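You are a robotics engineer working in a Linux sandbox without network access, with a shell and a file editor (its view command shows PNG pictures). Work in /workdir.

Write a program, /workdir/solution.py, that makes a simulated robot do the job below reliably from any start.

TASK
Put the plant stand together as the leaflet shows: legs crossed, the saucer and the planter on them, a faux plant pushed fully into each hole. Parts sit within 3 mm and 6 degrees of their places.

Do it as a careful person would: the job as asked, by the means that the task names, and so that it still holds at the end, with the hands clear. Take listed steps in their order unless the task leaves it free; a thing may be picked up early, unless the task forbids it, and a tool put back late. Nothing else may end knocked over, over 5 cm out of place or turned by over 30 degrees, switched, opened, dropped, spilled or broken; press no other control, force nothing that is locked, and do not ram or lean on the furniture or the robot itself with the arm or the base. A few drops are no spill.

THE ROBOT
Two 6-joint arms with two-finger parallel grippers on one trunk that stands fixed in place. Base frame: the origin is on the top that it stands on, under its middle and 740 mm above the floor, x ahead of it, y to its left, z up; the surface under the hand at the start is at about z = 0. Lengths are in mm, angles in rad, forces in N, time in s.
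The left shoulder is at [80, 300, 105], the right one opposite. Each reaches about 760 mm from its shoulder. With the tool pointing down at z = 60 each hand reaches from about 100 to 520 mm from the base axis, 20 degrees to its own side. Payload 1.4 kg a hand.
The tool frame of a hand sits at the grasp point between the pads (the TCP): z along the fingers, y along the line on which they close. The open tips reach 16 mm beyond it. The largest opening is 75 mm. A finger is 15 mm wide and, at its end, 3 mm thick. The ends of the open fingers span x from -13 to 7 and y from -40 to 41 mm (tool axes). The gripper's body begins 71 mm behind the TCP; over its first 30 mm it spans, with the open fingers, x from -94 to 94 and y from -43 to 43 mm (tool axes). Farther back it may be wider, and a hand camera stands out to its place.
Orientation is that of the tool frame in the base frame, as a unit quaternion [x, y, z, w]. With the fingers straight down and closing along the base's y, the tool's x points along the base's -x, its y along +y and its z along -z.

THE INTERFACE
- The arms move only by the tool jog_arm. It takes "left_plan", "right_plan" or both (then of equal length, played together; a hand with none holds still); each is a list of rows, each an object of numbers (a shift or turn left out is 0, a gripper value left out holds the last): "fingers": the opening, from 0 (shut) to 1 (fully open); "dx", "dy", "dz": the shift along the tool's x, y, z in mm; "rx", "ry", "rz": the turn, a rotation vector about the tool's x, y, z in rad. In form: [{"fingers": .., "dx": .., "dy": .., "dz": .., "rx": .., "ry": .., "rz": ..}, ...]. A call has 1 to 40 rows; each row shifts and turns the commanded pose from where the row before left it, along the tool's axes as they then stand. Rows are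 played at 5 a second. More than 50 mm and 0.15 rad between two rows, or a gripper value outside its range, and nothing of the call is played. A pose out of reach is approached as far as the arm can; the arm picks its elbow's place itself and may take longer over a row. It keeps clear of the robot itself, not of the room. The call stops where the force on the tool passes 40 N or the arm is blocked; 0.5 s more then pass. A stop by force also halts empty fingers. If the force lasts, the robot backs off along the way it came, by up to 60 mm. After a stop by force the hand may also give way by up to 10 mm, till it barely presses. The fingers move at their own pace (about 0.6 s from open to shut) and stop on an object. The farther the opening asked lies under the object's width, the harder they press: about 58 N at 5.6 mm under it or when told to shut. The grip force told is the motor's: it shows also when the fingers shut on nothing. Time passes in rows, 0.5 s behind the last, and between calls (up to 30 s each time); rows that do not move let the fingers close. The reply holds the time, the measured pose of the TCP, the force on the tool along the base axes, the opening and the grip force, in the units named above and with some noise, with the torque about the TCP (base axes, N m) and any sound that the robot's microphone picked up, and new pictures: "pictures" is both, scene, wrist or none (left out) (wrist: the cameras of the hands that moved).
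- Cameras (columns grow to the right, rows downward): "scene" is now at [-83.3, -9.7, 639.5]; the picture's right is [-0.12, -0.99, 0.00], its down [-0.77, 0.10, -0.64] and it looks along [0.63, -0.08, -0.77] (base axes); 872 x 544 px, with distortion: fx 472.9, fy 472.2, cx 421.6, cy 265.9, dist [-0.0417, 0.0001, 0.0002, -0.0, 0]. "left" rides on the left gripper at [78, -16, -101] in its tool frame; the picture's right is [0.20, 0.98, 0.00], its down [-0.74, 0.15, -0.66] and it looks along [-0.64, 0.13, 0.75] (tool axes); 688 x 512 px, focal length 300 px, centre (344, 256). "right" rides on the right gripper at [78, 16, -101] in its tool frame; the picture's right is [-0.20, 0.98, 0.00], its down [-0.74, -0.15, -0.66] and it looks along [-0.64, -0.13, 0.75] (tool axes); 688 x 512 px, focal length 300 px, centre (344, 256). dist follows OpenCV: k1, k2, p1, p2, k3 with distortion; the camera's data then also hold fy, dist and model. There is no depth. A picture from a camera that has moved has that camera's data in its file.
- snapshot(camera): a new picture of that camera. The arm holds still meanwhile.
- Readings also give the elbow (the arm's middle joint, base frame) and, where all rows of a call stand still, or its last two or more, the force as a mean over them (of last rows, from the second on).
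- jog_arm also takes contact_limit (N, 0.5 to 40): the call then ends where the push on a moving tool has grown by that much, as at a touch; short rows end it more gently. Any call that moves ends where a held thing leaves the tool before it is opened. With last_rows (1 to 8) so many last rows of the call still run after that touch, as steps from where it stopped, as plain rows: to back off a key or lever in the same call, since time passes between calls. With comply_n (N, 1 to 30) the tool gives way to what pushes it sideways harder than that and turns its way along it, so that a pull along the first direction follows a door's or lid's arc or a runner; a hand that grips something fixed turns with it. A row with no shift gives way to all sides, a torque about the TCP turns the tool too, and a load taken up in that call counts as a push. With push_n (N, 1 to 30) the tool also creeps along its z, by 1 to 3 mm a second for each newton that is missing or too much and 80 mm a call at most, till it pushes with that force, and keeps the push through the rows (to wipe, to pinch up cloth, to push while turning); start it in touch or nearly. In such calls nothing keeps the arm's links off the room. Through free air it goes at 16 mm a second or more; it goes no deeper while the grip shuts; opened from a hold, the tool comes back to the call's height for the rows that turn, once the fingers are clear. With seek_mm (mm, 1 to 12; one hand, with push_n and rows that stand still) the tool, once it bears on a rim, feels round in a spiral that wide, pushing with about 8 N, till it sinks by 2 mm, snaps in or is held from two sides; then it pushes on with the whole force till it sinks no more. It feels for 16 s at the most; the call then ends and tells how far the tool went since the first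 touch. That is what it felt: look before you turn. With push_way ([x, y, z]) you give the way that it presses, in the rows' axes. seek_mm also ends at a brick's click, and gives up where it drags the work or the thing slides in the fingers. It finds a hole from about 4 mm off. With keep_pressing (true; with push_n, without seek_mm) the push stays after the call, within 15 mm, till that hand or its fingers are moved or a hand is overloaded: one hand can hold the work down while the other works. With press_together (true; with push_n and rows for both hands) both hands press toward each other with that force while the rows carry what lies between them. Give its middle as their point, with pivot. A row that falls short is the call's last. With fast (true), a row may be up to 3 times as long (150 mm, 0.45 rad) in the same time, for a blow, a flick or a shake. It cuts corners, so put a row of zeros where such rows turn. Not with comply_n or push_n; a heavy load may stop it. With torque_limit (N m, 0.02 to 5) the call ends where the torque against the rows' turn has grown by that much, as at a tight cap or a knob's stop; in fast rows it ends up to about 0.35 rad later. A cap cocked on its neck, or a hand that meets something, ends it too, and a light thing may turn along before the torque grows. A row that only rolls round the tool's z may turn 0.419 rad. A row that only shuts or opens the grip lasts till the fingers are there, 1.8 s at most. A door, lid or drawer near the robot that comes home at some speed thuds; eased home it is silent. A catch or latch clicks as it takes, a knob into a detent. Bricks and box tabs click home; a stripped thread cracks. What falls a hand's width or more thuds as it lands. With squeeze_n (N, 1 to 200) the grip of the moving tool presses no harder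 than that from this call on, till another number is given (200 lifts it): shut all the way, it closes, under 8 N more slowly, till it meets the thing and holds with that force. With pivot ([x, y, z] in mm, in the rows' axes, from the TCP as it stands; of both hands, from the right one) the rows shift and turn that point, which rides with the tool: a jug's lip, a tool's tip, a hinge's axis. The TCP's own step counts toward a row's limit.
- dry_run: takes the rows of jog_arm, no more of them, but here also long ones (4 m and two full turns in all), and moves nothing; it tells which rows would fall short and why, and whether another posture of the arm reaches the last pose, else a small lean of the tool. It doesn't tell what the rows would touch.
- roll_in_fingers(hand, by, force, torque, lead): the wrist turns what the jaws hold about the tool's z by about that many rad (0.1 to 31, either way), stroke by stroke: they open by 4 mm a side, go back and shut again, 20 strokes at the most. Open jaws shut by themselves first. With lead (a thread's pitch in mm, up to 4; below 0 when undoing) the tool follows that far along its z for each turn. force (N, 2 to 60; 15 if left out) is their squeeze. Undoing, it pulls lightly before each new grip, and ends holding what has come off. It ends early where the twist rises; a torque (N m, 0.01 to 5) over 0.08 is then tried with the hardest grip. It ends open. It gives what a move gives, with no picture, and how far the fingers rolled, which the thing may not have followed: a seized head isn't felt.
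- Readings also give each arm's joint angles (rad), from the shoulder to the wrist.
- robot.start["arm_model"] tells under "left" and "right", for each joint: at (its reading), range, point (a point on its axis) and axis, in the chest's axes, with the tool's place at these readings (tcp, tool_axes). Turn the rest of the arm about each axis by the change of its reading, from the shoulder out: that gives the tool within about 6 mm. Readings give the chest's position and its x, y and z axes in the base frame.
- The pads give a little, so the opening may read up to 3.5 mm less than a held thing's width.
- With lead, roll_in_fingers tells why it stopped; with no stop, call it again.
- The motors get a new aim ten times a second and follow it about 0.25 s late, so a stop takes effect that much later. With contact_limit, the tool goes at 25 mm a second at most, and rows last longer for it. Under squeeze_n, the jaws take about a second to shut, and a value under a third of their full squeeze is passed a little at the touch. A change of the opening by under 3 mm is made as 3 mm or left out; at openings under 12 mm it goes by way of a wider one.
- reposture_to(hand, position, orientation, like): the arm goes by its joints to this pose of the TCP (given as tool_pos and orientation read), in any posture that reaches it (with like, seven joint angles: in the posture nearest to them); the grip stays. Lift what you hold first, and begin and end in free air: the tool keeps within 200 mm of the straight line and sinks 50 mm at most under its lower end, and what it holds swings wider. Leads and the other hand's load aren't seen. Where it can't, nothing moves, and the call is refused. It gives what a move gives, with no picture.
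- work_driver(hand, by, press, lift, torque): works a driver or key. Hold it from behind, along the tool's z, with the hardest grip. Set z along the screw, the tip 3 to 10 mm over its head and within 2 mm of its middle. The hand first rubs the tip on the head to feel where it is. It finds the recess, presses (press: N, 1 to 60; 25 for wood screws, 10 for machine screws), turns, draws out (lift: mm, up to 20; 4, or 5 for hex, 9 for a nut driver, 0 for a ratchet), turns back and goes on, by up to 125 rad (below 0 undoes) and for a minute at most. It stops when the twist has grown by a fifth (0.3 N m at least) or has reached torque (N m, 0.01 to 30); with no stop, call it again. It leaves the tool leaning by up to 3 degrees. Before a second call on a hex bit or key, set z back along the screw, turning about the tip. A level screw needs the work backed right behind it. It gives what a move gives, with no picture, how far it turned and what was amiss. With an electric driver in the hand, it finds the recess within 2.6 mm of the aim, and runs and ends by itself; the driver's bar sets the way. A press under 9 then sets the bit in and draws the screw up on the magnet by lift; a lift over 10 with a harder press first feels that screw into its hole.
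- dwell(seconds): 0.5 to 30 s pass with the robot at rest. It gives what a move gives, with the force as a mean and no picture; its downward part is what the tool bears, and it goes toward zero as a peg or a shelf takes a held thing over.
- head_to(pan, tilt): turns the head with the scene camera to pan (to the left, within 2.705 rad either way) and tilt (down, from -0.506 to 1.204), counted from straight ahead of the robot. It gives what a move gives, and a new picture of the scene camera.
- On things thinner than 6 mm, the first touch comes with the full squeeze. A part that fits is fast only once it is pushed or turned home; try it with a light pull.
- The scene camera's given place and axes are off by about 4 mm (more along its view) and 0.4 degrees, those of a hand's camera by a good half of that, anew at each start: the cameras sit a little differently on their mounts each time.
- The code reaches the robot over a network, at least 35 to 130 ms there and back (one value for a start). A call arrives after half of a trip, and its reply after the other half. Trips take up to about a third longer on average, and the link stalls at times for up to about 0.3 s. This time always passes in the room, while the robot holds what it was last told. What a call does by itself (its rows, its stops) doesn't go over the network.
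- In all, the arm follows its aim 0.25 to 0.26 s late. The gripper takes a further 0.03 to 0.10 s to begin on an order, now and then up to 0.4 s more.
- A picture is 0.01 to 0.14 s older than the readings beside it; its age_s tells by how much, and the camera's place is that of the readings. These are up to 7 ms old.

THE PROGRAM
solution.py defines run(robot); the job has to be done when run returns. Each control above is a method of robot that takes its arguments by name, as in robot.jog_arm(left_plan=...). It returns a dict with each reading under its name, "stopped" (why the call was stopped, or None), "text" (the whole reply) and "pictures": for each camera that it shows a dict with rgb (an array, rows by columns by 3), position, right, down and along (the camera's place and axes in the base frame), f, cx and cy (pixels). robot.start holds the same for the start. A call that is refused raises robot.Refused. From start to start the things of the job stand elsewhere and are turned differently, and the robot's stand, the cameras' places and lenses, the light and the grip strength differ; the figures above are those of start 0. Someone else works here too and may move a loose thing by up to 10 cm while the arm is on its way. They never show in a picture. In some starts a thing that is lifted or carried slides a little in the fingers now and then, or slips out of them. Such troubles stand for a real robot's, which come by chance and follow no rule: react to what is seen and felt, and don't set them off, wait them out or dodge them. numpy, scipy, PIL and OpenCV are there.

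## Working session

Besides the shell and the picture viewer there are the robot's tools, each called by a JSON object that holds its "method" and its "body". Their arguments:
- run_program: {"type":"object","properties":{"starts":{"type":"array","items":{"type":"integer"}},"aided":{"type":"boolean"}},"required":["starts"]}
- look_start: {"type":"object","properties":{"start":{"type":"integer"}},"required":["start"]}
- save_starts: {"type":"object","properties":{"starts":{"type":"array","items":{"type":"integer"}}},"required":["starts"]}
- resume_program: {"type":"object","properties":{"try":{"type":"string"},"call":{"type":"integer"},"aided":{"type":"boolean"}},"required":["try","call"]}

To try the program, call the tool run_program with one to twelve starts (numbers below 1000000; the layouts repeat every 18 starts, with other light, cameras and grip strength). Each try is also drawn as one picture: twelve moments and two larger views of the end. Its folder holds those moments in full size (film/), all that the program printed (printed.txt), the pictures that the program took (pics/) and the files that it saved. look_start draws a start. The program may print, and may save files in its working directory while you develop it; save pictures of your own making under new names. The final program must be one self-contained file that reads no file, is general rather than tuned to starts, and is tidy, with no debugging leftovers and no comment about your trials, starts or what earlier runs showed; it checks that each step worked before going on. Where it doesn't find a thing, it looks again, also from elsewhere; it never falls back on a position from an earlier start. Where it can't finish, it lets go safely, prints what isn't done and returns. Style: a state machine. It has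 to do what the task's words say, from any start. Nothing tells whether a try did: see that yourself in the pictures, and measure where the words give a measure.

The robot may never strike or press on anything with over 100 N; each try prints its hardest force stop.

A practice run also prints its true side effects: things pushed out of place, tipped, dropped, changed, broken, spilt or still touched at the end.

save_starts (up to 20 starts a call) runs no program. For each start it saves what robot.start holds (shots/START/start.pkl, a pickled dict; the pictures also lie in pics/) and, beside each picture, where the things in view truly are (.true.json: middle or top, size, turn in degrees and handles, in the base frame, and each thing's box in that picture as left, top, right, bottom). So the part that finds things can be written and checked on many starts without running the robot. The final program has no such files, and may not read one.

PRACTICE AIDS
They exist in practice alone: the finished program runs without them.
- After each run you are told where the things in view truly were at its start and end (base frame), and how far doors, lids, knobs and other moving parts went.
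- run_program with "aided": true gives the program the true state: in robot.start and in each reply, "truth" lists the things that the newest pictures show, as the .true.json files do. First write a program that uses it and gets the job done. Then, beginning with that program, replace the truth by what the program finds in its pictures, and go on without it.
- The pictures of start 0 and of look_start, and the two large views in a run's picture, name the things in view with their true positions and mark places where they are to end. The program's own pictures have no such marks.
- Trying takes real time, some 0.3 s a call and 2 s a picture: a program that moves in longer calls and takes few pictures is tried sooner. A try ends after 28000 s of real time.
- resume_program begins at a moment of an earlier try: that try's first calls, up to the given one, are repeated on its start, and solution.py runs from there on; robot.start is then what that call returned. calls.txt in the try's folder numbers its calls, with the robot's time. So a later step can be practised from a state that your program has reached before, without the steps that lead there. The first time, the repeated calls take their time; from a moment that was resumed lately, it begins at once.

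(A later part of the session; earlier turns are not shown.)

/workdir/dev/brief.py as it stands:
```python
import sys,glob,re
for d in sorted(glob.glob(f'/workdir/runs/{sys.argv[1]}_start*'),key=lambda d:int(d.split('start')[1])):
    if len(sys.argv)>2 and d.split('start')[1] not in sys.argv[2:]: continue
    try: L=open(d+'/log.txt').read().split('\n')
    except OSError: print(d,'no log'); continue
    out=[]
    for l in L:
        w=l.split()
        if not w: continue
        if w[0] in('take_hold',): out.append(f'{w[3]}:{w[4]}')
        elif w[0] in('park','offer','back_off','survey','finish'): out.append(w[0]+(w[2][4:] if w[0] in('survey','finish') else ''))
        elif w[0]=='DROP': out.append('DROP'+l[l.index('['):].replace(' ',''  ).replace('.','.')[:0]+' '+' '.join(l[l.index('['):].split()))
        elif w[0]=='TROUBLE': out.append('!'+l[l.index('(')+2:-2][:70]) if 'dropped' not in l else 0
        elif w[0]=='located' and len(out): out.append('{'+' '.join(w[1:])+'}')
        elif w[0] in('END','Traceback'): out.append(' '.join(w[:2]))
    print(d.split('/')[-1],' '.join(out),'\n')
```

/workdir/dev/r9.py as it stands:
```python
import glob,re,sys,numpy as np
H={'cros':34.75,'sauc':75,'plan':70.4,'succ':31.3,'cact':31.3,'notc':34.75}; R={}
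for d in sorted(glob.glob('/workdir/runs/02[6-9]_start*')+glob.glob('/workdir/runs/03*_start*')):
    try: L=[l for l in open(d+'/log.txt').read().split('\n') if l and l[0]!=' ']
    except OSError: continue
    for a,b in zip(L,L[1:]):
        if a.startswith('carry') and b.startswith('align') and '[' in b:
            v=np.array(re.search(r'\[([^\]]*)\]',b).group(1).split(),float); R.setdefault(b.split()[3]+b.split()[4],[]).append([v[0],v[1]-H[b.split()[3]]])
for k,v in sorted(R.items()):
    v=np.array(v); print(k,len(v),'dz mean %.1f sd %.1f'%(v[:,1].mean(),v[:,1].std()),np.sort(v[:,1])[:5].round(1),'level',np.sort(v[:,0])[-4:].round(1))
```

{"method": "run_program", "body": {"starts": [90,91,92,93,94,95,96,97,98,99]}}

```text
start 90: the program ran to its end; ended at 761 s after 370 calls; force stops 0; side effects: none; picture: runs/032_start90/film.png
truly, at the start (base frame, mm): crossing leg frame middle [428.0, -197.0, 69.0], turned 0.0 degrees; gilt saucer middle [266.0, 264.0, 14.0], turned 158.0 degrees; white planter middle [435.0, 290.0, 47.0], turned 170.0 degrees; faux cactus middle [436.0, 11.0, 21.0], turned 13.0 degrees; faux succulent middle [256.0, -356.0, 29.0], turned 55.0 degrees; faux succulent middle [124.0, -200.0, 29.0], turned 85.0 degrees; plant stand leaflet middle [638.0, 262.0, 133.0], turned -90.0 degrees; notched leg frame middle [368.0, 3.0, 69.0], turned -90.0 degrees; planter project board middle [368.0, 3.0, 15.0], turned -90.0 degrees
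truly, at the end (base frame, mm): crossing leg frame middle [368.0, 2.0, 69.0], turned 0.0 degrees; gilt saucer middle [367.0, 2.0, 80.0], turned 114.0 degrees; white planter middle [368.0, 2.0, 117.0], turned 151.0 degrees; faux cactus middle [396.0, 3.0, 171.0], turned 100.0 degrees; faux succulent middle [354.0, -22.0, 151.0], turned -163.0 degrees; faux succulent middle [353.0, 26.0, 151.0], turned 170.0 degrees; notched leg frame middle [368.0, 2.0, 69.0], turned -90.0 degrees; plant stand leaflet middle [638.0, 262.0, 133.0], turned -90.0 degrees; planter project board middle [368.0, 3.0, 15.0], turned -90.0 degrees
approach: the left arm was stopped: out of reach
The plant stand is put together.

start 91: the program ran to its end; ended at 819 s after 413 calls; force stops 0; side effects: none; picture: runs/032_start91/film.png
truly, at the start (base frame, mm): crossing leg frame middle [428.0, -97.0, 69.0], turned 0.0 degrees; gilt saucer middle [243.0, 322.0, 14.0], turned 142.0 degrees; white planter middle [452.0, 358.0, 47.0], turned 59.0 degrees; faux cactus middle [506.0, -32.0, 21.0], turned -53.0 degrees; faux succulent middle [103.0, -88.0, 29.0], turned -120.0 degrees; faux succulent middle [157.0, -196.0, 29.0], turned 52.0 degrees; notched leg frame middle [368.0, 103.0, 69.0], turned -90.0 degrees; planter project board middle [368.0, 103.0, 15.0], turned -90.0 degrees; plant stand leaflet middle [647.0, 370.0, 133.0], turned -90.0 degrees
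truly, at the end (base frame, mm): crossing leg frame middle [367.0, 105.0, 69.0], turned 0.0 degrees; gilt saucer middle [367.0, 106.0, 80.0], turned 38.0 degrees; white planter middle [367.0, 105.0, 117.0], turned 32.0 degrees; faux cactus middle [395.0, 106.0, 171.0], turned -85.0 degrees; faux succulent middle [354.0, 81.0, 151.0], turned 153.0 degrees; faux succulent middle [353.0, 129.0, 151.0], turned 106.0 degrees; notched leg frame middle [368.0, 105.0, 69.0], turned -90.0 degrees; planter project board middle [368.0, 103.0, 15.0], turned -90.0 degrees; plant stand leaflet middle [647.0, 370.0, 133.0], turned -90.0 degrees
The plant stand is put together.

start 92: the program ran to its end; ended at 978 s after 467 calls; force stops 0; side effects: none; picture: runs/032_start92/film.png
truly, at the start (base frame, mm): crossing leg frame middle [428.0, -97.0, 69.0], turned 0.0 degrees; gilt saucer middle [253.0, 346.0, 14.0], turned 144.0 degrees; white planter middle [434.0, 372.0, 47.0], turned -95.0 degrees; faux cactus middle [455.0, 140.0, 21.0], turned 173.0 degrees; faux succulent middle [276.0, -281.0, 29.0], turned 11.0 degrees; faux succulent middle [166.0, -133.0, 29.0], turned -34.0 degrees; notched leg frame middle [368.0, 103.0, 69.0], turned -90.0 degrees; plant stand leaflet middle [638.0, 355.0, 133.0], turned -90.0 degrees; planter project board middle [368.0, 103.0, 15.0], turned -90.0 degrees
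truly, at the end (base frame, mm): crossing leg frame middle [369.0, 103.0, 69.0], turned 0.0 degrees; gilt saucer middle [368.0, 103.0, 80.0], turned 169.0 degrees; white planter middle [369.0, 103.0, 117.0], turned -91.0 degrees; faux cactus middle [397.0, 103.0, 171.0], turned 3.0 degrees; faux succulent middle [354.0, 79.0, 151.0], turned -170.0 degrees; faux succulent middle [355.0, 128.0, 151.0], turned 5.0 degrees; notched leg frame middle [369.0, 104.0, 69.0], turned -90.0 degrees; planter project board middle [368.0, 103.0, 15.0], turned -90.0 degrees; plant stand leaflet middle [638.0, 355.0, 133.0], turned -90.0 degrees
approach: the succulent is not where it was
The plant stand is put together.

start 93: the program ran to its end; ended at 732 s after 369 calls; force stops 0; side effects: none; picture: runs/032_start93/film.png
truly, at the start (base frame, mm): crossing leg frame middle [428.0, -97.0, 69.0], turned 0.0 degrees; gilt saucer middle [261.0, 337.0, 14.0], turned 4.0 degrees; white planter middle [445.0, 398.0, 47.0], turned 51.0 degrees; faux cactus middle [470.0, -56.0, 21.0], turned 130.0 degrees; faux succulent middle [216.0, -229.0, 29.0], turned -108.0 degrees; faux succulent middle [196.0, -125.0, 29.0], turned -53.0 degrees; notched leg frame middle [368.0, 103.0, 69.0], turned -90.0 degrees; planter project board middle [368.0, 103.0, 15.0], turned -90.0 degrees; plant stand leaflet middle [638.0, 362.0, 133.0], turned -90.0 degrees
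truly, at the end (base frame, mm): crossing leg frame middle [368.0, 103.0, 69.0], turned 0.0 degrees; gilt saucer middle [367.0, 103.0, 80.0], turned -56.0 degrees; white planter middle [367.0, 102.0, 117.0], turned 29.0 degrees; faux cactus middle [396.0, 102.0, 171.0], turned 163.0 degrees; faux succulent middle [353.0, 79.0, 151.0], turned -25.0 degrees; faux succulent middle [354.0, 127.0, 151.0], turned -30.0 degrees; notched leg frame middle [368.0, 103.0, 69.0], turned -90.0 degrees; planter project board middle [368.0, 103.0, 15.0], turned -90.0 degrees; plant stand leaflet middle [638.0, 362.0, 133.0], turned -90.0 degrees
The plant stand is put together.

start 94: the program ran to its end; ended at 743 s after 344 calls; force stops 0; side effects: none; picture: runs/032_start94/film.png
truly, at the start (base frame, mm): crossing leg frame middle [428.0, -97.0, 69.0], turned 0.0 degrees; gilt saucer middle [277.0, 349.0, 14.0], turned 62.0 degrees; white planter middle [452.0, 301.0, 47.0], turned -134.0 degrees; faux cactus middle [260.0, 231.0, 21.0], turned 125.0 degrees; faux succulent middle [222.0, -77.0, 35.0], turned -109.0 degrees; faux succulent middle [166.0, -170.0, 28.0], turned 143.0 degrees; notched leg frame middle [368.0, 103.0, 69.0], turned -90.0 degrees; planter project board middle [368.0, 103.0, 15.0], turned -90.0 degrees; plant stand leaflet middle [649.0, 367.0, 133.0], turned -90.0 degrees
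truly, at the end (base frame, mm): crossing leg frame middle [368.0, 103.0, 69.0], turned 0.0 degrees; gilt saucer middle [367.0, 102.0, 80.0], turned -6.0 degrees; white planter middle [367.0, 103.0, 117.0], turned 150.0 degrees; faux cactus middle [395.0, 103.0, 171.0], turned 40.0 degrees; faux succulent middle [353.0, 79.0, 151.0], turned -60.0 degrees; faux succulent middle [353.0, 127.0, 151.0], turned -68.0 degrees; notched leg frame middle [368.0, 103.0, 69.0], turned -90.0 degrees; planter project board middle [368.0, 103.0, 15.0], turned -90.0 degrees; plant stand leaflet middle [649.0, 367.0, 133.0], turned -90.0 degrees
carry: the succulent is not where it was
The plant stand is put together.

start 95: the program ran to its end; ended at 763 s after 373 calls; force stops 0; side effects: none; picture: runs/032_start95/film.png
truly, at the start (base frame, mm): crossing leg frame middle [428.0, 3.0, 69.0], turned 0.0 degrees; gilt saucer middle [247.0, 374.0, 14.0], turned -134.0 degrees; white planter middle [442.0, 472.0, 47.0], turned 41.0 degrees; faux cactus middle [480.0, 236.0, 21.0], turned -106.0 degrees; faux succulent middle [133.0, -9.0, 28.0], turned -122.0 degrees; faux succulent middle [118.0, -88.0, 29.0], turned 88.0 degrees; notched leg frame middle [368.0, 203.0, 69.0], turned -90.0 degrees; planter project board middle [368.0, 203.0, 15.0], turned -90.0 degrees; plant stand leaflet middle [638.0, 462.0, 133.0], turned -90.0 degrees
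truly, at the end (base frame, mm): crossing leg frame middle [368.0, 203.0, 69.0], turned 0.0 degrees; gilt saucer middle [367.0, 203.0, 80.0], turned -125.0 degrees; white planter middle [367.0, 202.0, 117.0], turned 28.0 degrees; faux cactus middle [395.0, 201.0, 171.0], turned 35.0 degrees; faux succulent middle [354.0, 227.0, 151.0], turned 16.0 degrees; faux succulent middle [352.0, 178.0, 151.0], turned 20.0 degrees; notched leg frame middle [368.0, 203.0, 69.0], turned -90.0 degrees; planter project board middle [368.0, 203.0, 15.0], turned -90.0 degrees; plant stand leaflet middle [638.0, 462.0, 133.0], turned -90.0 degrees
The plant stand is put together.

start 96: the program ran to its end; ended at 770 s after 389 calls; force stops 0; side effects: none; picture: runs/032_start96/film.png
truly, at the start (base frame, mm): crossing leg frame middle [428.0, -97.0, 69.0], turned 0.0 degrees; gilt saucer middle [289.0, 321.0, 14.0], turned 72.0 degrees; white planter middle [457.0, 216.0, 47.0], turned 101.0 degrees; faux cactus middle [357.0, -16.0, 21.0], turned 115.0 degrees; faux succulent middle [145.0, -206.0, 29.0], turned 110.0 degrees; faux succulent middle [165.0, -80.0, 29.0], turned 83.0 degrees; notched leg frame middle [368.0, 103.0, 69.0], turned -90.0 degrees; planter project board middle [368.0, 103.0, 15.0], turned -90.0 degrees; plant stand leaflet middle [647.0, 291.0, 133.0], turned -89.0 degrees
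truly, at the end (base frame, mm): crossing leg frame middle [368.0, 103.0, 69.0], turned 0.0 degrees; gilt saucer middle [369.0, 102.0, 80.0], turned 16.0 degrees; white planter middle [368.0, 101.0, 117.0], turned 31.0 degrees; faux cactus middle [397.0, 102.0, 171.0], turned -26.0 degrees; faux succulent middle [353.0, 125.0, 151.0], turned -177.0 degrees; faux succulent middle [355.0, 77.0, 151.0], turned -4.0 degrees; notched leg frame middle [368.0, 103.0, 69.0], turned -90.0 degrees; planter project board middle [368.0, 103.0, 15.0], turned -90.0 degrees; plant stand leaflet middle [647.0, 291.0, 133.0], turned -89.0 degrees
The plant stand is put together.

start 97: the program ran to its end; ended at 924 s after 423 calls; force stops 0; side effects: none; picture: runs/032_start97/film.png
truly, at the start (base frame, mm): crossing leg frame middle [428.0, -297.0, 69.0], turned 0.0 degrees; gilt saucer middle [278.0, 107.0, 14.0], turned 38.0 degrees; white planter middle [448.0, 118.0, 47.0], turned -90.0 degrees; faux cactus middle [319.0, -98.0, 21.0], turned 36.0 degrees; faux succulent middle [225.0, -324.0, 35.0], turned 83.0 degrees; notched leg frame middle [368.0, -97.0, 69.0], turned -90.0 degrees; planter project board middle [368.0, -97.0, 15.0], turned -90.0 degrees; plant stand leaflet middle [649.0, 178.0, 133.0], turned -91.0 degrees
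truly, at the end (base frame, mm): crossing leg frame middle [367.0, -97.0, 69.0], turned 0.0 degrees; gilt saucer middle [367.0, -97.0, 80.0], turned 64.0 degrees; white planter middle [368.0, -96.0, 117.0], turned -88.0 degrees; faux cactus middle [396.0, -95.0, 171.0], turned 44.0 degrees; faux succulent middle [354.0, -121.0, 151.0], turned -167.0 degrees; faux succulent middle [353.0, -72.0, 151.0], turned 53.0 degrees; notched leg frame middle [368.0, -97.0, 69.0], turned -90.0 degrees; planter project board middle [368.0, -97.0, 15.0], turned -90.0 degrees; plant stand leaflet middle [649.0, 178.0, 133.0], turned -91.0 degrees
park: the succulent is not where it was
The plant stand is put together.

start 98: the program ran to its end; ended at 801 s after 389 calls; force stops 0; side effects: none; picture: runs/032_start98/film.png
truly, at the start (base frame, mm): crossing leg frame middle [378.0, -147.0, 69.0], turned 0.0 degrees; gilt saucer middle [238.0, 228.0, 14.0], turned -90.0 degrees; white planter middle [398.0, 268.0, 47.0], turned -90.0 degrees; faux cactus middle [220.0, 94.0, 21.0], turned 54.0 degrees; faux succulent middle [148.0, -178.0, 27.0], turned 50.0 degrees; faux succulent middle [221.0, -253.0, 29.0], turned 91.0 degrees; plant stand leaflet middle [594.0, 285.0, 133.0], turned -90.0 degrees; notched leg frame middle [318.0, 53.0, 69.0], turned -90.0 degrees; planter project board middle [318.0, 53.0, 15.0], turned -90.0 degrees
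truly, at the end (base frame, mm): crossing leg frame middle [318.0, 54.0, 69.0], turned 0.0 degrees; gilt saucer middle [318.0, 53.0, 80.0], turned -164.0 degrees; white planter middle [318.0, 53.0, 117.0], turned -91.0 degrees; faux cactus middle [346.0, 53.0, 171.0], turned 155.0 degrees; faux succulent middle [305.0, 78.0, 151.0], turned 113.0 degrees; faux succulent middle [303.0, 30.0, 151.0], turned 78.0 degrees; notched leg frame middle [318.0, 54.0, 69.0], turned -90.0 degrees; plant stand leaflet middle [594.0, 285.0, 133.0], turned -90.0 degrees; planter project board middle [318.0, 53.0, 15.0], turned -90.0 degrees
The plant stand is put together.

start 99: the program ran to its end; ended at 760 s after 381 calls; force stops 0; side effects: none; picture: runs/032_start99/film.png
truly, at the start (base frame, mm): crossing leg frame middle [428.0, -297.0, 69.0], turned 0.0 degrees; gilt saucer middle [266.0, 83.0, 14.0], turned 128.0 degrees; white planter middle [423.0, 108.0, 47.0], turned 178.0 degrees; faux cactus middle [485.0, -30.0, 21.0], turned -109.0 degrees; faux succulent middle [150.0, -445.0, 29.0], turned 3.0 degrees; faux succulent middle [184.0, -279.0, 29.0], turned -130.0 degrees; notched leg frame middle [368.0, -97.0, 69.0], turned -90.0 degrees; planter project board middle [368.0, -97.0, 15.0], turned -90.0 degrees; plant stand leaflet middle [638.0, 162.0, 133.0], turned -90.0 degrees
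truly, at the end (base frame, mm): crossing leg frame middle [368.0, -98.0, 69.0], turned 0.0 degrees; gilt saucer middle [369.0, -97.0, 80.0], turned 153.0 degrees; white planter middle [368.0, -96.0, 117.0], turned 150.0 degrees; faux cactus middle [396.0, -96.0, 171.0], turned -144.0 degrees; faux succulent middle [354.0, -121.0, 151.0], turned 163.0 degrees; faux succulent middle [354.0, -72.0, 151.0], turned -71.0 degrees; notched leg frame middle [368.0, -97.0, 69.0], turned -90.0 degrees; planter project board middle [368.0, -97.0, 15.0], turned -90.0 degrees
The plant stand is put together.
```

```bash
cd /workdir/dev; export OMP_NUM_THREADS=1 OPENBLAS_NUM_THREADS=1; sed -i "s#glob.glob('/workdir/runs/02\[6-9\]_start\*')+glob.glob('/workdir/runs/03\*_start\*')#glob.glob('/workdir/runs/'+sys.argv[1]+'_start*')#" r9.py; python r9.py 032; python brief.py 032 90 92 94 96 97
```

```text
cactl 6 dz mean 8.1 sd 2.0 [6.  6.6 7.3 7.6 9.2] level [6.3 6.7 6.8 7.3]
cactr 4 dz mean 6.7 sd 1.9 [4.3 5.4 8.3 8.8] level [4.8 4.8 5.2 8.2]
crosl 6 dz mean 5.8 sd 2.2 [2.  3.6 6.2 6.9 7.8] level [2.1 3.4 4.  4.4]
crosr 4 dz mean 1.8 sd 3.3 [-3.9  3.5  3.6  3.9] level [1.8 2.3 3.8 4.4]
planl 9 dz mean 2.7 sd 4.3 [-9.   1.5  3.1  3.6  3.7] level [16.2 17.4 18.7 19.3]
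planr 1 dz mean 4.9 sd 0.0 [4.9] level [17.2]
saucl 8 dz mean 2.0 sd 2.2 [-1.5 -0.8  0.9  2.1  2.3] level [6.7 7.3 8.2 9.1]
saucr 2 dz mean 8.7 sd 1.2 [7.5 9.9] level [7.3 8.4]
succl 10 dz mean 6.5 sd 3.1 [-2.1  4.2  6.7  7.1  7.6] level [5.6 5.8 6.2 6.6]
succr 10 dz mean -0.7 sd 3.8 [-6.7 -4.8 -4.3 -2.9 -1.7] level [4.9 5.1 5.3 6.7]
032_start90 cact:r park cros:r sauc:l plan:l !the left arm was stopped: out of reach succ:l succ:r cact:r finish367 END 760.8 

032_start92 cact:l park cros:l sauc:l plan:l back_off back_off back_off succ:l !the succulent is not where it was survey287 {succ [ -10.8 -402.2 21.8] t168} succ:r offer park succ:l offer succ:r cact:l finish464 END 977.9 

032_start94 cros:l !the succulent is not where it was survey65 {succ [-142.9 -180.3 29.1] t13} sauc:l plan:l succ:r offer succ:l succ:r cact:l finish341 END 742.8 

032_start96 cros:l cact:l park sauc:l plan:l succ:l succ:r cact:l finish386 END 769.5 

032_start97 cact:r park cros:r sauc:r back_off plan:l succ:r park !the succulent is not where it was survey233 {succ [-193.6 126.5 21.8] t167} succ:r succ:r offer succ:l cact:r finish420 END 923.7 
```

```bash
cd /workdir/runs; grep -n -B14 -A12 "TROUBLE" 032_start90/log.txt | cut -c1-260; echo ------; grep -n -B14 -A8 "TROUBLE" 032_start94/log.txt | cut -c1-260
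```

```text
76-  look26 call187 lrs 83 75 74 73 80 83 72 plan [ -5.5   5.5 178.9] t9.7 | sauc [-0.2 -1.6 74.7] t0.6
77-  offset [ 5.4 -6.5]
78-lower 421s call187 plan l w3.7 [ 8.4 68.4  9.8]
79-seat 428s call189 plan l w3.7 [0.7 0.7 1. ]
80-  look27 call191 lrs 81 82 57 83 81 82 63 plan [ -0.2  -0.4 111.5] t0.4 | sauc [-0.4 -0.9 74.4] t0.5
81-  offset [ 0.2 -0.2]
82-release 429s call191 plan l w3.7 [0.3 1.  0.7]
83-  look28 call196 lrs 85 75 67 90 79 80 61 plan [ -0.8  -0.  110.8] t0.3 | sauc [-1.2 -0.4 74.6] t0.4
84-  offset [0.1 0.2]
85-choose 439s call196 plan l w21.8 [0.2 0.3 0.5]
86-approach 439s call196 succ l w21.8 
87-  look29 call201 ls 0 0 0 0 64 73 0 succ [-243.3 -203.5   23.3] t0.5
88-  look30 call204 ls? 0 0 0 0 80 86 0 succ [-244.  -203.4   23.1] t0.4
89-   REPLY 205 ['clock: 460.9', "left hand out of reach, approached as far as the arm can: row 2 (row 2: the arm would meet the robot's body; short by 8.0 mm and 0.035 rad)", "left joints allow a turn about the tool's z of: [1.571, 0.0]"]
90:  TROUBLE Trouble('the left arm was stopped: out of reach')
91-recover 461s call205 succ l w61.8 
92-choose 467s call208 succ l w61.8 [322.9 121.8   0.6]
93-approach 467s call208 succ l w61.8 
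94-  look31 call212 ls 0 0 0 0 83 64 0 succ [-244.2 -203.6   23.2] t0.3
95-  look32 call215 ls 0 0 0 0 81 75 0 succ [-244.2 -203.7   23.2] t0.1
96-  settle [-0.1  0.4 -0.7 -2.5  0.9 -0.7] 4 [-0.4 -0.7 -0.3  0.1 -2.3  2.3]
97-  settle [ 0.6 -0.6 -0.2 -0.2  1.  -1.4] 3 [ 0.3 -0.2 -0.1  0.2  0.6 -0.4]
98-take_hold 489s call223 succ l w61.8 
99-decide 495s call225 succ l w41.9 
100-  look33 call227 l?s 0 0 0 0 82 75 0 succ [-245.2 -202.8   43.8] t1.8
101-carry 496s call227 succ l w41.9 
102-  look34 call232 lrs 64 80 60 91 88 84 50 succ [-17.3  27.5 190.3] t1.4 | plan [ -0.4   0.1 110.6] t0.3
------
1-start 0s call0
2-learn 9s call4
3-  located notc [ 0.3  0.3 62.5] t0 | cros [  60.4 -199.9   62.3] t0 | sauc [-90.7 246.3   7.7] t2 | plan [ 84.3 198.1  40.8] t1 | succ [-145.7 -179.8   28.8] t2 | succ [-201.  -273.2   21.6] t167 | cact [-107.4  128.5   14.6] t90
4-choose 110s call41
5-approach 110s call41 cros l w75.0 
6-  look0 call45 ls 88 86 44 0 0 81 0 cros [  60.7 -200.1   62.2] t0.2
7-  look1 call48 ls 88 86 38 24 0 80 0 cros [  60.7 -199.9   62.2] t0.3
8-  settle [-0.9 -0.5  0.1  0.4  0.5 10.3] 3 [ 0.2  0.2  0.1 -0.3  0.3  1.1]
9-  settle [ 0.2  0.2  0.   0.   0.7 -3.5] 2 [-0.5  0.2 -0.1 -0.3 -0.   0.4]
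10-take_hold 158s call54 cros l w40.0 
11-decide 163s call56 cros l w15.4 
12-  look2 call58 ls 89 85 38 16 0 80 0 cros [  59.1 -197.4   86.8] t0.9
13-carry 164s call58 cros l w15.4 
14-  look3 call62 lrs 89 79 65 63 -- 80 83 cros [ -9.5  -1.3 146.2] t5.7 | notc [ 0.5  0.1 62.9] t0.1
15:  TROUBLE Trouble('the succulent is not where it was')
16-recover 177s call62 cros l w15.4 
17-choose 186s call65 cros l w15.4 
18-survey 186s call65 cros l w15.4 
19-  look4 call76 rrrss 94 91 75 73 -- 92 87 
20-  located succ [-142.9 -180.3   29.1] t13
21-choose 222s call76 cros l w15.4 [230.  201.   10.5]
22-decide 222s call76 cros l w15.4 
23-  look5 call78 l?s 88 88 58 70 0 80 76 cros [-31.5 228.2 263.9] t8.5
```

```bash
cd /workdir/runs; awk '/^carry.*plan/{p=1} p{print} /^release.*plan/{c++; if(c==1){getline;print;getline;print;getline;print; exit}}' 032_start92/log.txt | cut -c1-220; echo -----; awk '/^carry.*plan/{p=1} p{print}' 032_start96/log.txt | grep -v "settle" | cut -c1-200
```

```text
carry 393s call178 plan l w3.9 
  look25 call182 lrs 91 87 78 59 86 71 70 plan [ -6.1   1.5 174.3] t2.8 | sauc [-0.1 -0.2 74.4] t0.2
  offset [ 6.8 -1.2]
align 412s call183 plan l w3.9 [16.2 74.1 11.6]
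  look26 call185 lrs 92 87 81 58 89 74 45 plan [-11.7  10.8 184.6] t11.7 | sauc [-0.2 -0.3 74.3] t0.5
  offset [ 12.2 -10.6]
  settle [-0.2  0.3 -0.2  4.  -5.4 -4.6] 5 [-0.5 -0.9 -0.7  0.3 -0.   1.2]
  look27 call192 lrs 92 88 83 61 88 74 63 plan [ -7.1   5.1 178.9] t10.6 | sauc [-0.1 -0.3 74.2] t0.6
  offset [ 7.5 -4.9]
lower 421s call192 plan l w3.9 [ 9.  68.4 10.6]
seat 428s call194 plan l w3.9 [1.6 0.7 1.2]
  look28 call196 lrs 91 87 73 76 90 71 77 plan [  0.2  -1.3 111.3] t0.9 | sauc [-0.3 -0.3 74.4] t0.5
  offset [0.2 1.5]
back_off 429s call196 plan l w3.9 [1.5 0.8 1. ]
align 432s call197 plan l w3.9 [1.7 3.9 0.5]
  look29 call199 lrs 90 88 70 78 90 71 80 plan [  0.2  -1.5 114.4] t0.3 | sauc [-0.2 -0.4 74.5] t0.4
  offset [0.3 1.6]
  settle [-0.8 -0.8 -0.4  0.7  1.1  1.1] 4 [-0.9 -0.6 -0.6  0.1 -0.  -0.2]
  look30 call205 lrs 92 88 69 75 89 71 80 plan [  0.6  -0.4 115.8] t0.2 | sauc [-0.3 -0.3 74.6] t0.4
  offset [-0.3  0.7]
lower 439s call205 plan l w3.9 [0.7 5.3 0.6]
seat 442s call206 plan l w3.9 [1.3 1.  1. ]
  look31 call208 lrs 92 87 71 79 89 74 77 plan [  0.9  -0.9 111.5] t0.9 | sauc [-0.3 -0.5 74.7] t0.4
  offset [-0.5  1. ]
back_off 442s call208 plan l w3.9 [1.1 1.  1.1]
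align 446s call209 plan l w3.9 [0.6 8.7 0.9]
  look32 call211 lrs 90 87 70 72 90 74 81 plan [  0.6  -0.5 119.2] t0.6 | sauc [-0.2 -0.3 74.6] t0.4
  offset [-0.1  0.7]
  settle [-0.4 -0.  -0.6 -0.3  0.5 -3.7] 1 [-0.8 -0.4 -0.7 -0.5 -0.2 -0.5]
  look33 call214 lrs 91 89 72 74 90 74 80 plan [  0.9  -0.3 116.1] t0.3 | sauc [-0.   0.1 74.6] t0.3
  offset [-0.3  0.9]
lower 450s call214 plan l w3.9 [1.  5.6 0.6]
seat 452s call215 plan l w3.9 [1.3 0.9 1. ]
  look34 call217 lrs 91 89 71 78 88 72 80 plan [  1.1  -0.6 111.4] t0.9 | sauc [-0.  -0.  74.6] t0.3
  offset [-0.5  1.1]
back_off 453s call217 plan l w3.9 [1.2 0.9 1.1]
align 456s call218 plan l w3.9 [0.8 9.  0.9]
  look35 call220 lrs 90 88 71 72 89 74 77 plan [  0.8  -0.5 119.4] t0.6 | sauc [-0.  -0.1 74.8] t0.3
  offset [-0.2  1. ]
  settle [-0.4 -0.  -0.6 -0.4  0.8 -3.9] 3 [-0.9 -0.5  0.1 -0.1 -0.5  0.3]
  look36 call225 lrs 92 88 72 77 90 71 77 plan [  0.7   0.4 115.2] t0.5 | sauc [ 0.2  0.3 74.6] t0.2
  offset [0.2 0.4]
lower 462s call225 plan l w3.9 [0.4 4.7 0.5]
seat 466s call226 plan l w3.9 [0.7 0.8 0.9]
  look37 call228 lrs 91 89 72 77 90 74 79 plan [  0.6   0.1 111.4] t1.0 | sauc [ 0.   0.2 74.6] t0.2
  offset [0.1 0.5]
release 466s call228 plan l w3.9 [0.5 0.9 1. ]
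  look38 call233 lrs 89 86 78 75 86 74 72 plan [  0.5   0.2 110.9] t0.6 | sauc [-0.1  0.  74.8] t0.3
  offset [0.1 0.3]
choose 476s call233 plan l w21.8 [0.3 0.4 0.7]
-----
carry 393s call173 plan l w3.8 
  look24 call177 lrs 79 71 72 82 75 0 79 plan [  2.5   2.8 178.7] t1.1 | sauc [-0.8  0.2 74. ] t0.8
  offset [-2.2 -2. ]
align 412s call178 plan l w3.8 [15.8 76.4 12.3]
  look25 call180 lrs 76 77 78 78 77 0 77 plan [-14.8   6.2 187. ] t12.3 | sauc [-1.  -0.3 74. ] t0.7
  offset [14.7 -6. ]
  look26 call190 lrs 79 79 74 79 78 0 78 plan [ -8.2   3.  183.9] t11.7 | sauc [-0.7 -0.1 74. ] t0.7
  offset [ 8.3 -2.6]
  look27 call193 lrs 82 76 74 82 77 0 78 plan [ -9.1   4.  181.6] t11.3 | sauc [-0.6  0.  74. ] t0.6
  offset [ 9.3 -3.5]
lower 428s call193 plan l w3.8 [10.  71.1 11.3]
seat 435s call195 plan l w3.8 [0.7 0.5 0.7]
  look28 call197 lrs 87 83 71 88 75 0 76 plan [  0.9   0.4 111.1] t0.7 | sauc [-0.5  0.4 74.3] t0.4
  offset [-0.4  0.5]
release 436s call197 plan l w3.8 [0.6 0.6 0.7]
  look29 call202 lrs 79 70 66 86 76 0 77 plan [  0.3   0.5 111. ] t0.4 | sauc [-0.7  0.6 74.5] t0.4
  offset [-0.1  0.6]
choose 445s call202 plan l w21.8 [0.6 0.5 0.4]
approach 445s call202 succ l w21.8 
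  look30 call207 ls 0 0 0 0 85 0 75 succ [-220.5 -308.4   23.2] t0.7
  look31 call210 ls 0 0 0 0 78 0 78 succ [-221.  -308.3   22.5] t0.7
take_hold 476s call217 succ l w61.8 
decide 483s call219 succ l w41.8 
  look32 call221 l?s 0 0 0 0 77 0 81 succ [-220.2 -311.6   45.8] t2.5
carry 484s call221 succ l w41.8 
  look33 call226 lrs 79 80 61 94 88 76 75 succ [-16.4  25.3 194.2] t1.8 | plan [ -0.    0.1 110.6] t0.3
  offset [-0.  1.]
align 504s call227 succ l w41.8 [ 5.4 39.1  4.2]
  look34 call229 lrs 81 82 67 87 87 75 76 succ [-18.7  25.8 183.8] t4.4 | plan [  0.1   0.3 110.4] t0.2
  offset [-0.1  1. ]
  look35 call235 lrs 84 81 66 89 89 75 78 succ [-17.   24.9 176.3] t3.9 | plan [  0.1  -0.1 110.5] t0.2
  offset [-0.4  1.2]
lower 512s call235 succ l w41.8 [ 3.5 31.7  3.7]
seat 517s call237 succ l w41.8 [0.2 0.2 0.4]
  press 12 [0.1 0.  0.1 0.1 0.3 0.1]
  look36 call243 lrs 84 85 76 83 81 70 76 succ [-14.   25.  143.9] t1.1 | plan [  0.3  -0.4 110.2] t0.3
  offset [-0.7  1. ]
centre 524s call243 succ l w41.8 
  shove [-0.7  1. ] lean39 1.0:-0.1 1.2:0.2 1.4:0.2 1.6:-0.3 1.8:-0.1 2.1:0.5 2.3:0.2 2.5:0.6 2.7:0.6 2.9:1.0 3.1:0.8 3.3:1.0 3.5:0.8 3.7:1.6 0.0:1.5 [-0.5  1.4 -0.3] [0.  0.2 0.2]
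  look37 call260 lrs 84 84 81 82 82 74 74 succ [-14.4  26.  143.4] t2.6 | plan [  0.3   0.5 109.9] t0.4
  offset [-0.1  0.7]
release 540s call260 succ l w41.8 [1.8 0.6 2.9]
  look38 call265 lrs 82 83 67 88 81 75 80 succ [-14.7  25.5 144.2] t0.3 | plan [ -0.3  -0.  110.3] t0.4
  offset [0.1 0.7]
choose 549s call265 succ l w53.8 [1.7 0.1 0.6]
approach 549s call265 succ r w75.0 
  look39 call271 rs 73 74 47 67 63 83 78 succ [-202.9 -182.7   22.5] t0.5
  look40 call274 rs 73 73 44 67 58 77 82 succ [-202.9 -182.5   22.3] t0.5
take_hold 578s call279 succ r w62.0 
decide 585s call281 succ r w41.6 
  look41 call283 rs 73 71 44 67 58 80 83 succ [-203.6 -181.4   45.3] t1.2
carry 585s call283 succ r w41.6 
  look42 call288 rls 88 87 72 85 83 88 78 succ [-13.2 -17.2 197. ] t1.8 | plan [ -0.2   0.1 110.5] t0.5
  offset [ 0.2 -0.1]
align 605s call289 succ r w41.6 [ 4.5 28.4  1.2]
  look43 call291 rls 89 89 75 83 85 89 77 succ [-18.7 -25.2 172.8] t1.6 | plan [  0.1  -0.4 110.4] t0.4
  offset [ 0.3 -0.1]
  look44 call296 rls 89 89 76 84 84 87 74 succ [-16.3 -25.3 175.5] t3.2 | plan [ -0.5   0.3 110.5] t0.4
  offset [ 0.3 -0.2]
lower 611s call296 succ r w41.6 [ 2.6 30.9  2.8]
seat 617s call298 succ r w41.6 [0.4 0.3 0.3]
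  press 12 [-0.1  0.1  0.  -1.   0.2 -0.3]
  look45 call304 rls 89 91 80 73 79 79 76 succ [-14.  -22.7 142.6] t1.2 | plan [ -0.7   0.3 110.3] t0.2
  offset [0.4 0.1]
  press 20 [-0.1  0.1 -0.  -0.3 -0.6 -0.6]
  look46 call310 rls 88 91 81 76 83 82 77 succ [-14.  -23.2 141.9] t2.6 | plan [ -0.4   0.1 110.1] t0.1
  offset [0.4 0.2]
  press 28 [-0.9  0.3  0.3 -0.5 -0.7 -4.5]
  look47 call316 rls 87 92 82 74 76 80 72 succ [-13.2 -22.6 141.2] t3.3 | plan [ -0.4   0.2 110.3] t0.2
  offset [0.4 0.4]
centre 644s call316 succ r w41.6 
release 644s call316 succ r w41.6 [1.4 3.3 3.4]
  look48 call321 rls 88 90 71 79 82 81 78 succ [-11.3 -24.  142.7] t0.2 | plan [  1.5  -1.6 110.4] t0.2
  offset [-1.   1.7]
choose 653s call321 succ r w53.6 [1.8 1.8 0.4]
approach 653s call321 cact l w74.8 
  look49 call327 ls 87 64 64 62 35 0 88 cact [ 56.3 240.7  14.1] t88.1
  look50 call330 ls 82 62 60 59 41 0 87 cact [ 56.2 241.8  13.9] t88.4
take_hold 680s call335 cact l w47.8 
decide 686s call337 cact l w28.0 
  look51 call339 ls 74 65 61 62 42 0 86 cact [ 56.3 240.8  36. ] t88.5
carry 687s call339 cact l w28.0 
  look52 call344 lrs 71 82 56 82 84 83 82 cact [ 30.4  -0.6 209.1] t1.7 | plan [  1.7  -1.9 110.5] t0.5
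  offset [-1.2  1.8]
align 708s call345 cact l w28.0 [ 3.8 40.5  4.3]
  look53 call347 lrs 75 80 61 80 88 81 81 cact [ 25.4  -1.6 205.7] t4.4 | plan [  2.2  -1.9 110.4] t0.6
  offset [-1.2  1.8]
  look54 call354 lrs 74 79 63 81 88 83 84 cact [ 25.6  -1.8 196.9] t2.7 | plan [  2.3  -2.  110.2] t0.4
  offset [-1.3  1.8]
lower 717s call354 cact l w28.0 [ 4.1 31.9  2.7]
seat 722s call356 cact l w28.0 [1.  1.1 0.6]
  press 12 [ 0.4  0.5  0.3 -0.8 -0.4 -1.2]
  look55 call362 lrs 74 87 59 65 87 76 62 cact [ 28.5  -2.8 165.1] t0.6 | plan [  0.2  -2.  110.5] t0.6
  offset [0.1 1.8]
centre 730s call362 cact l w28.0 
  shove [0.1 1.8] lean70 0.9:0.3 1.2:0.6 1.4:0.7 1.7:0.9 1.9:0.6 2.1:0.5 2.4:0.7 2.6:0.2 2.9:0.4 3.1:0.6 3.4:0.4 3.6:0.5 3.9:0.5 4.1:0.4 4.4:0.7 4.6:0.6 0.0:1.3 [-0.1  1.3  0.3] [0.1 0.2 0.3]
  look56 call381 lrs 68 88 61 62 86 78 63 cact [ 28.6  -2.1 165.3] t0.5 | plan [  0.2  -1.3 110.3] t0.6
  offset [0.1 1.2]
release 748s call381 cact l w28.0 [1.1 0.2 1. ]
  look57 call386 lrs 72 81 59 74 85 85 77 cact [ 28.8  -1.7 165.7] t0.2 | plan [  0.6  -1.6 110.7] t0.6
  offset [-0.   1.6]
choose 756s call386 cact l w41.0 [0.8 0.3 0.7]
finish 756s call386 cact l w41.0 
END 769.5 [('notc', array([0.7, 0.3, 0.3])), ('cros', array([0.4, 0.2, 0.2])), ('sauc', array([1.4, 0.8, 0.5])), ('plan', array([1.6, 0.2, 1.3])), ('succ', array([1.5, 0.9, 1.1])), ('succ', array([1.6
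```

View /workdir/runs/032_start91/film.png

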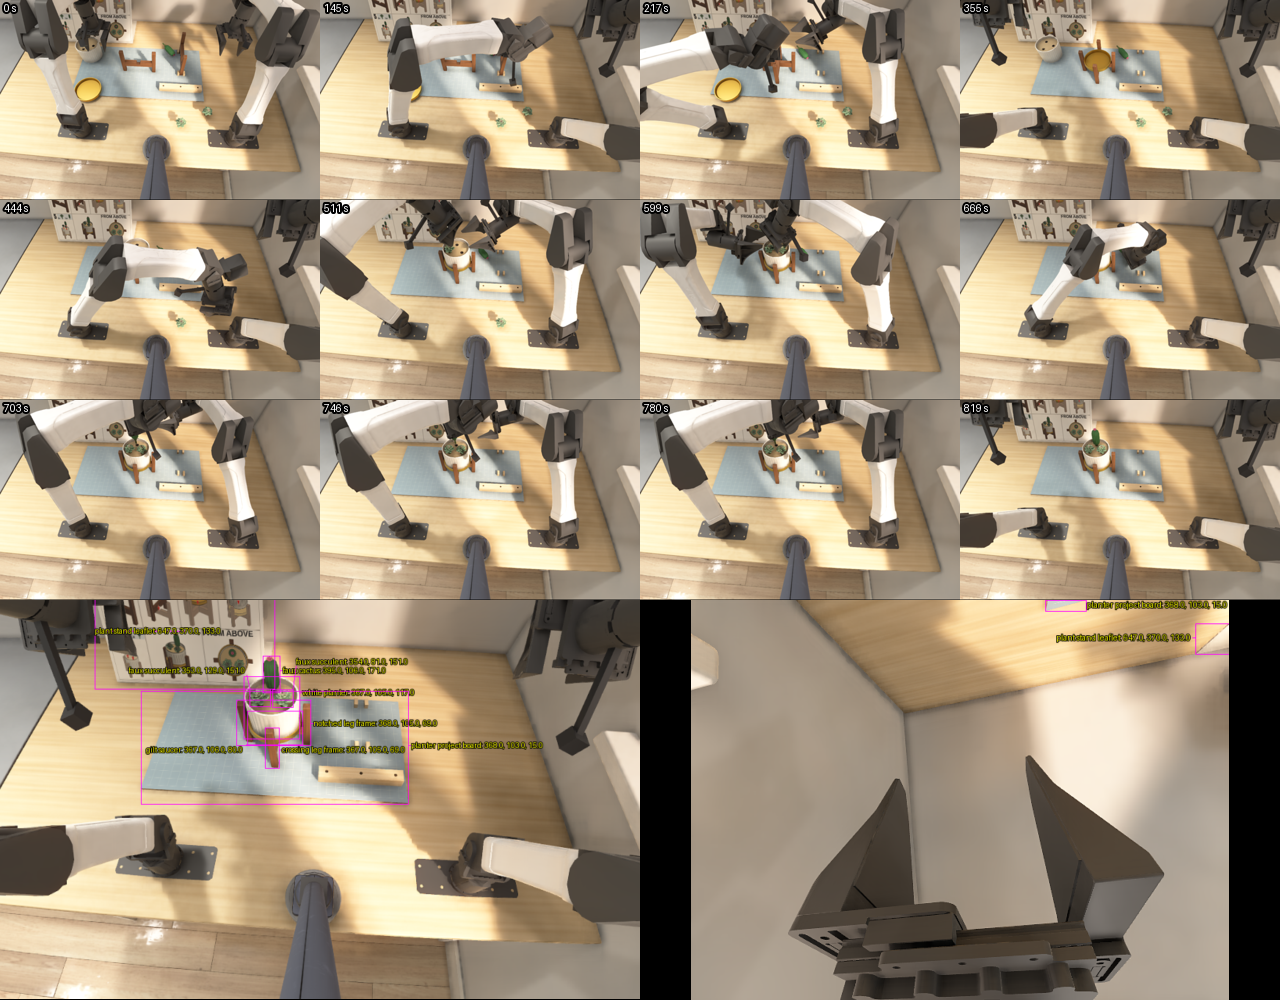

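```bash
cd /workdir/runs; ls 032_start91 032_start91/film; cat 032_start91/printed.txt; grep -v "^ " 032_start91/log.txt | head -30; grep -n "notc \[" 032_start91/log.txt | cut -c1-200
```

```text
032_start91:
calls.txt
film
film.png
log.txt
look000.pkl
look001.pkl
look002.pkl
look003.pkl
look004.pkl
look005.pkl
look006.pkl
look007.pkl
look008.pkl
look009.pkl
look010.pkl
look011.pkl
look012.pkl
look013.pkl
look014.pkl
look015.pkl
look016.pkl
look017.pkl
look018.pkl
look019.pkl
look020.pkl
look021.pkl
look022.pkl
look023.pkl
look024.pkl
look025.pkl
look026.pkl
look027.pkl
look028.pkl
look029.pkl
look030.pkl
look031.pkl
look032.pkl
look033.pkl
look034.pkl
look035.pkl
look036.pkl
look037.pkl
look038.pkl
look039.pkl
look040.pkl
look041.pkl
look042.pkl
look043.pkl
look044.pkl
look045.pkl
look046.pkl
look047.pkl
look048.pkl
look049.pkl
look050.pkl
look051.pkl
look052.pkl
look053.pkl
look054.pkl
look055.pkl
look056.pkl
look057.pkl
look058.pkl
look059.pkl
look060.pkl
look061.pkl
look062.pkl
pics
printed.txt
search000.pkl
search020.pkl
solution.py

032_start91/film:
00_0s.png
01_145s.png
02_217s.png
03_355s.png
04_444s.png
05_511s.png
06_599s.png
07_666s.png
08_703s.png
09_746s.png
10_780s.png
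11_819s.png
The plant stand is put together.
start 0s call0
learn 9s call4
choose 106s call39
approach 106s call39 cros l w75.1 
take_hold 159s call53 cros l w40.0 
decide 164s call55 cros l w15.2 
carry 165s call57 cros l w15.2 
align 180s call62 cros l w15.2 [ 4.  36.8  3.2]
lower 193s call75 cros l w15.2 [ 0.3 33.6  2.9]
mesh 196s call76 cros l w15.2 [ 0.7 13.6  1. ]
lower 199s call79 cros l w15.2 [0.3 5.5 2.3]
seat 202s call80 cros l w15.2 [0.4 0.  0.2]
release 208s call86 cros l w15.2 [0.5 0.1 0.4]
choose 217s call91 cros l w28.1 [0.3 0.2 0.2]
approach 217s call91 sauc l w28.1 
take_hold 245s call104 sauc l w22.2 
decide 250s call106 sauc l w5.5 
carry 251s call108 sauc l w5.5 
align 273s call114 sauc l w5.5 [ 6.  77.3 12.7]
lower 280s call122 sauc l w5.5 [ 3.9 73.8 11.9]
seat 287s call124 sauc l w5.5 [0.4 0.2 0.8]
release 288s call126 sauc l w5.5 
choose 298s call131 sauc l w22.6 
survey 298s call131 sauc l w22.6 
choose 354s call151 sauc l w75.1 [0.6 0.5 0.5]
approach 354s call151 plan l w75.1 
take_hold 377s call164 plan l w22.2 
decide 382s call166 plan l w4.1 
carry 383s call168 plan l w4.1 
align 402s call174 plan l w4.1 [18.7 75.3 12.1]
3:  located notc [ 0.5  0.  62.4] t0 | cros [  60.4 -200.1   61.9] t0 | sauc [-124.7  218.7    9.1] t1 | plan [ 83.8 255.1  41.3] t1 | succ [-210.4 -299.6   22.7] t1 | succ [-264.7 -191.5   23.2] t1 |
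14:  look3 call61 lrs 92 91 73 49 85 71 0 cros [ -1.6   4.9 144.4] t2.6 | notc [ 0.3 -0.6 63. ] t0.1
16:  look4 call64 lrs 92 89 78 55 86 72 9 cros [-2.4  1.9 99. ] t3.2 | notc [ 0.6 -0.  62.5] t0.2
18:  look5 call68 lrs 94 86 74 49 86 66 9 cros [ 0.1 -1.5 98.3] t3.6 | notc [ 1.   0.8 62.4] t0.2
20:  look6 call72 lrs 93 88 74 49 87 74 9 cros [ 1.   0.6 96.4] t2.7 | notc [ 0.5 -0.  62.2] t0.2
22:  look7 call75 lrs 93 90 77 53 85 75 9 cros [ 0.4 -0.5 96.1] t2.9 | notc [ 0.5 -0.3 62.1] t0.2
25:  look8 call79 lrs 90 86 75 48 87 74 9 cros [-0.4  1.6 68. ] t2.3 | notc [-1.   1.5 62.7] t1.3
29:  look9 call86 lrs 90 85 74 57 86 77 11 cros [-0.6  2.4 62.4] t0.1 | notc [-0.5  2.  62.6] t0.5
31:  look10 call91 lrs 92 91 75 59 85 71 0 cros [-0.3  1.2 62.3] t0.0 | notc [-0.1  1.  62.5] t0.1
```

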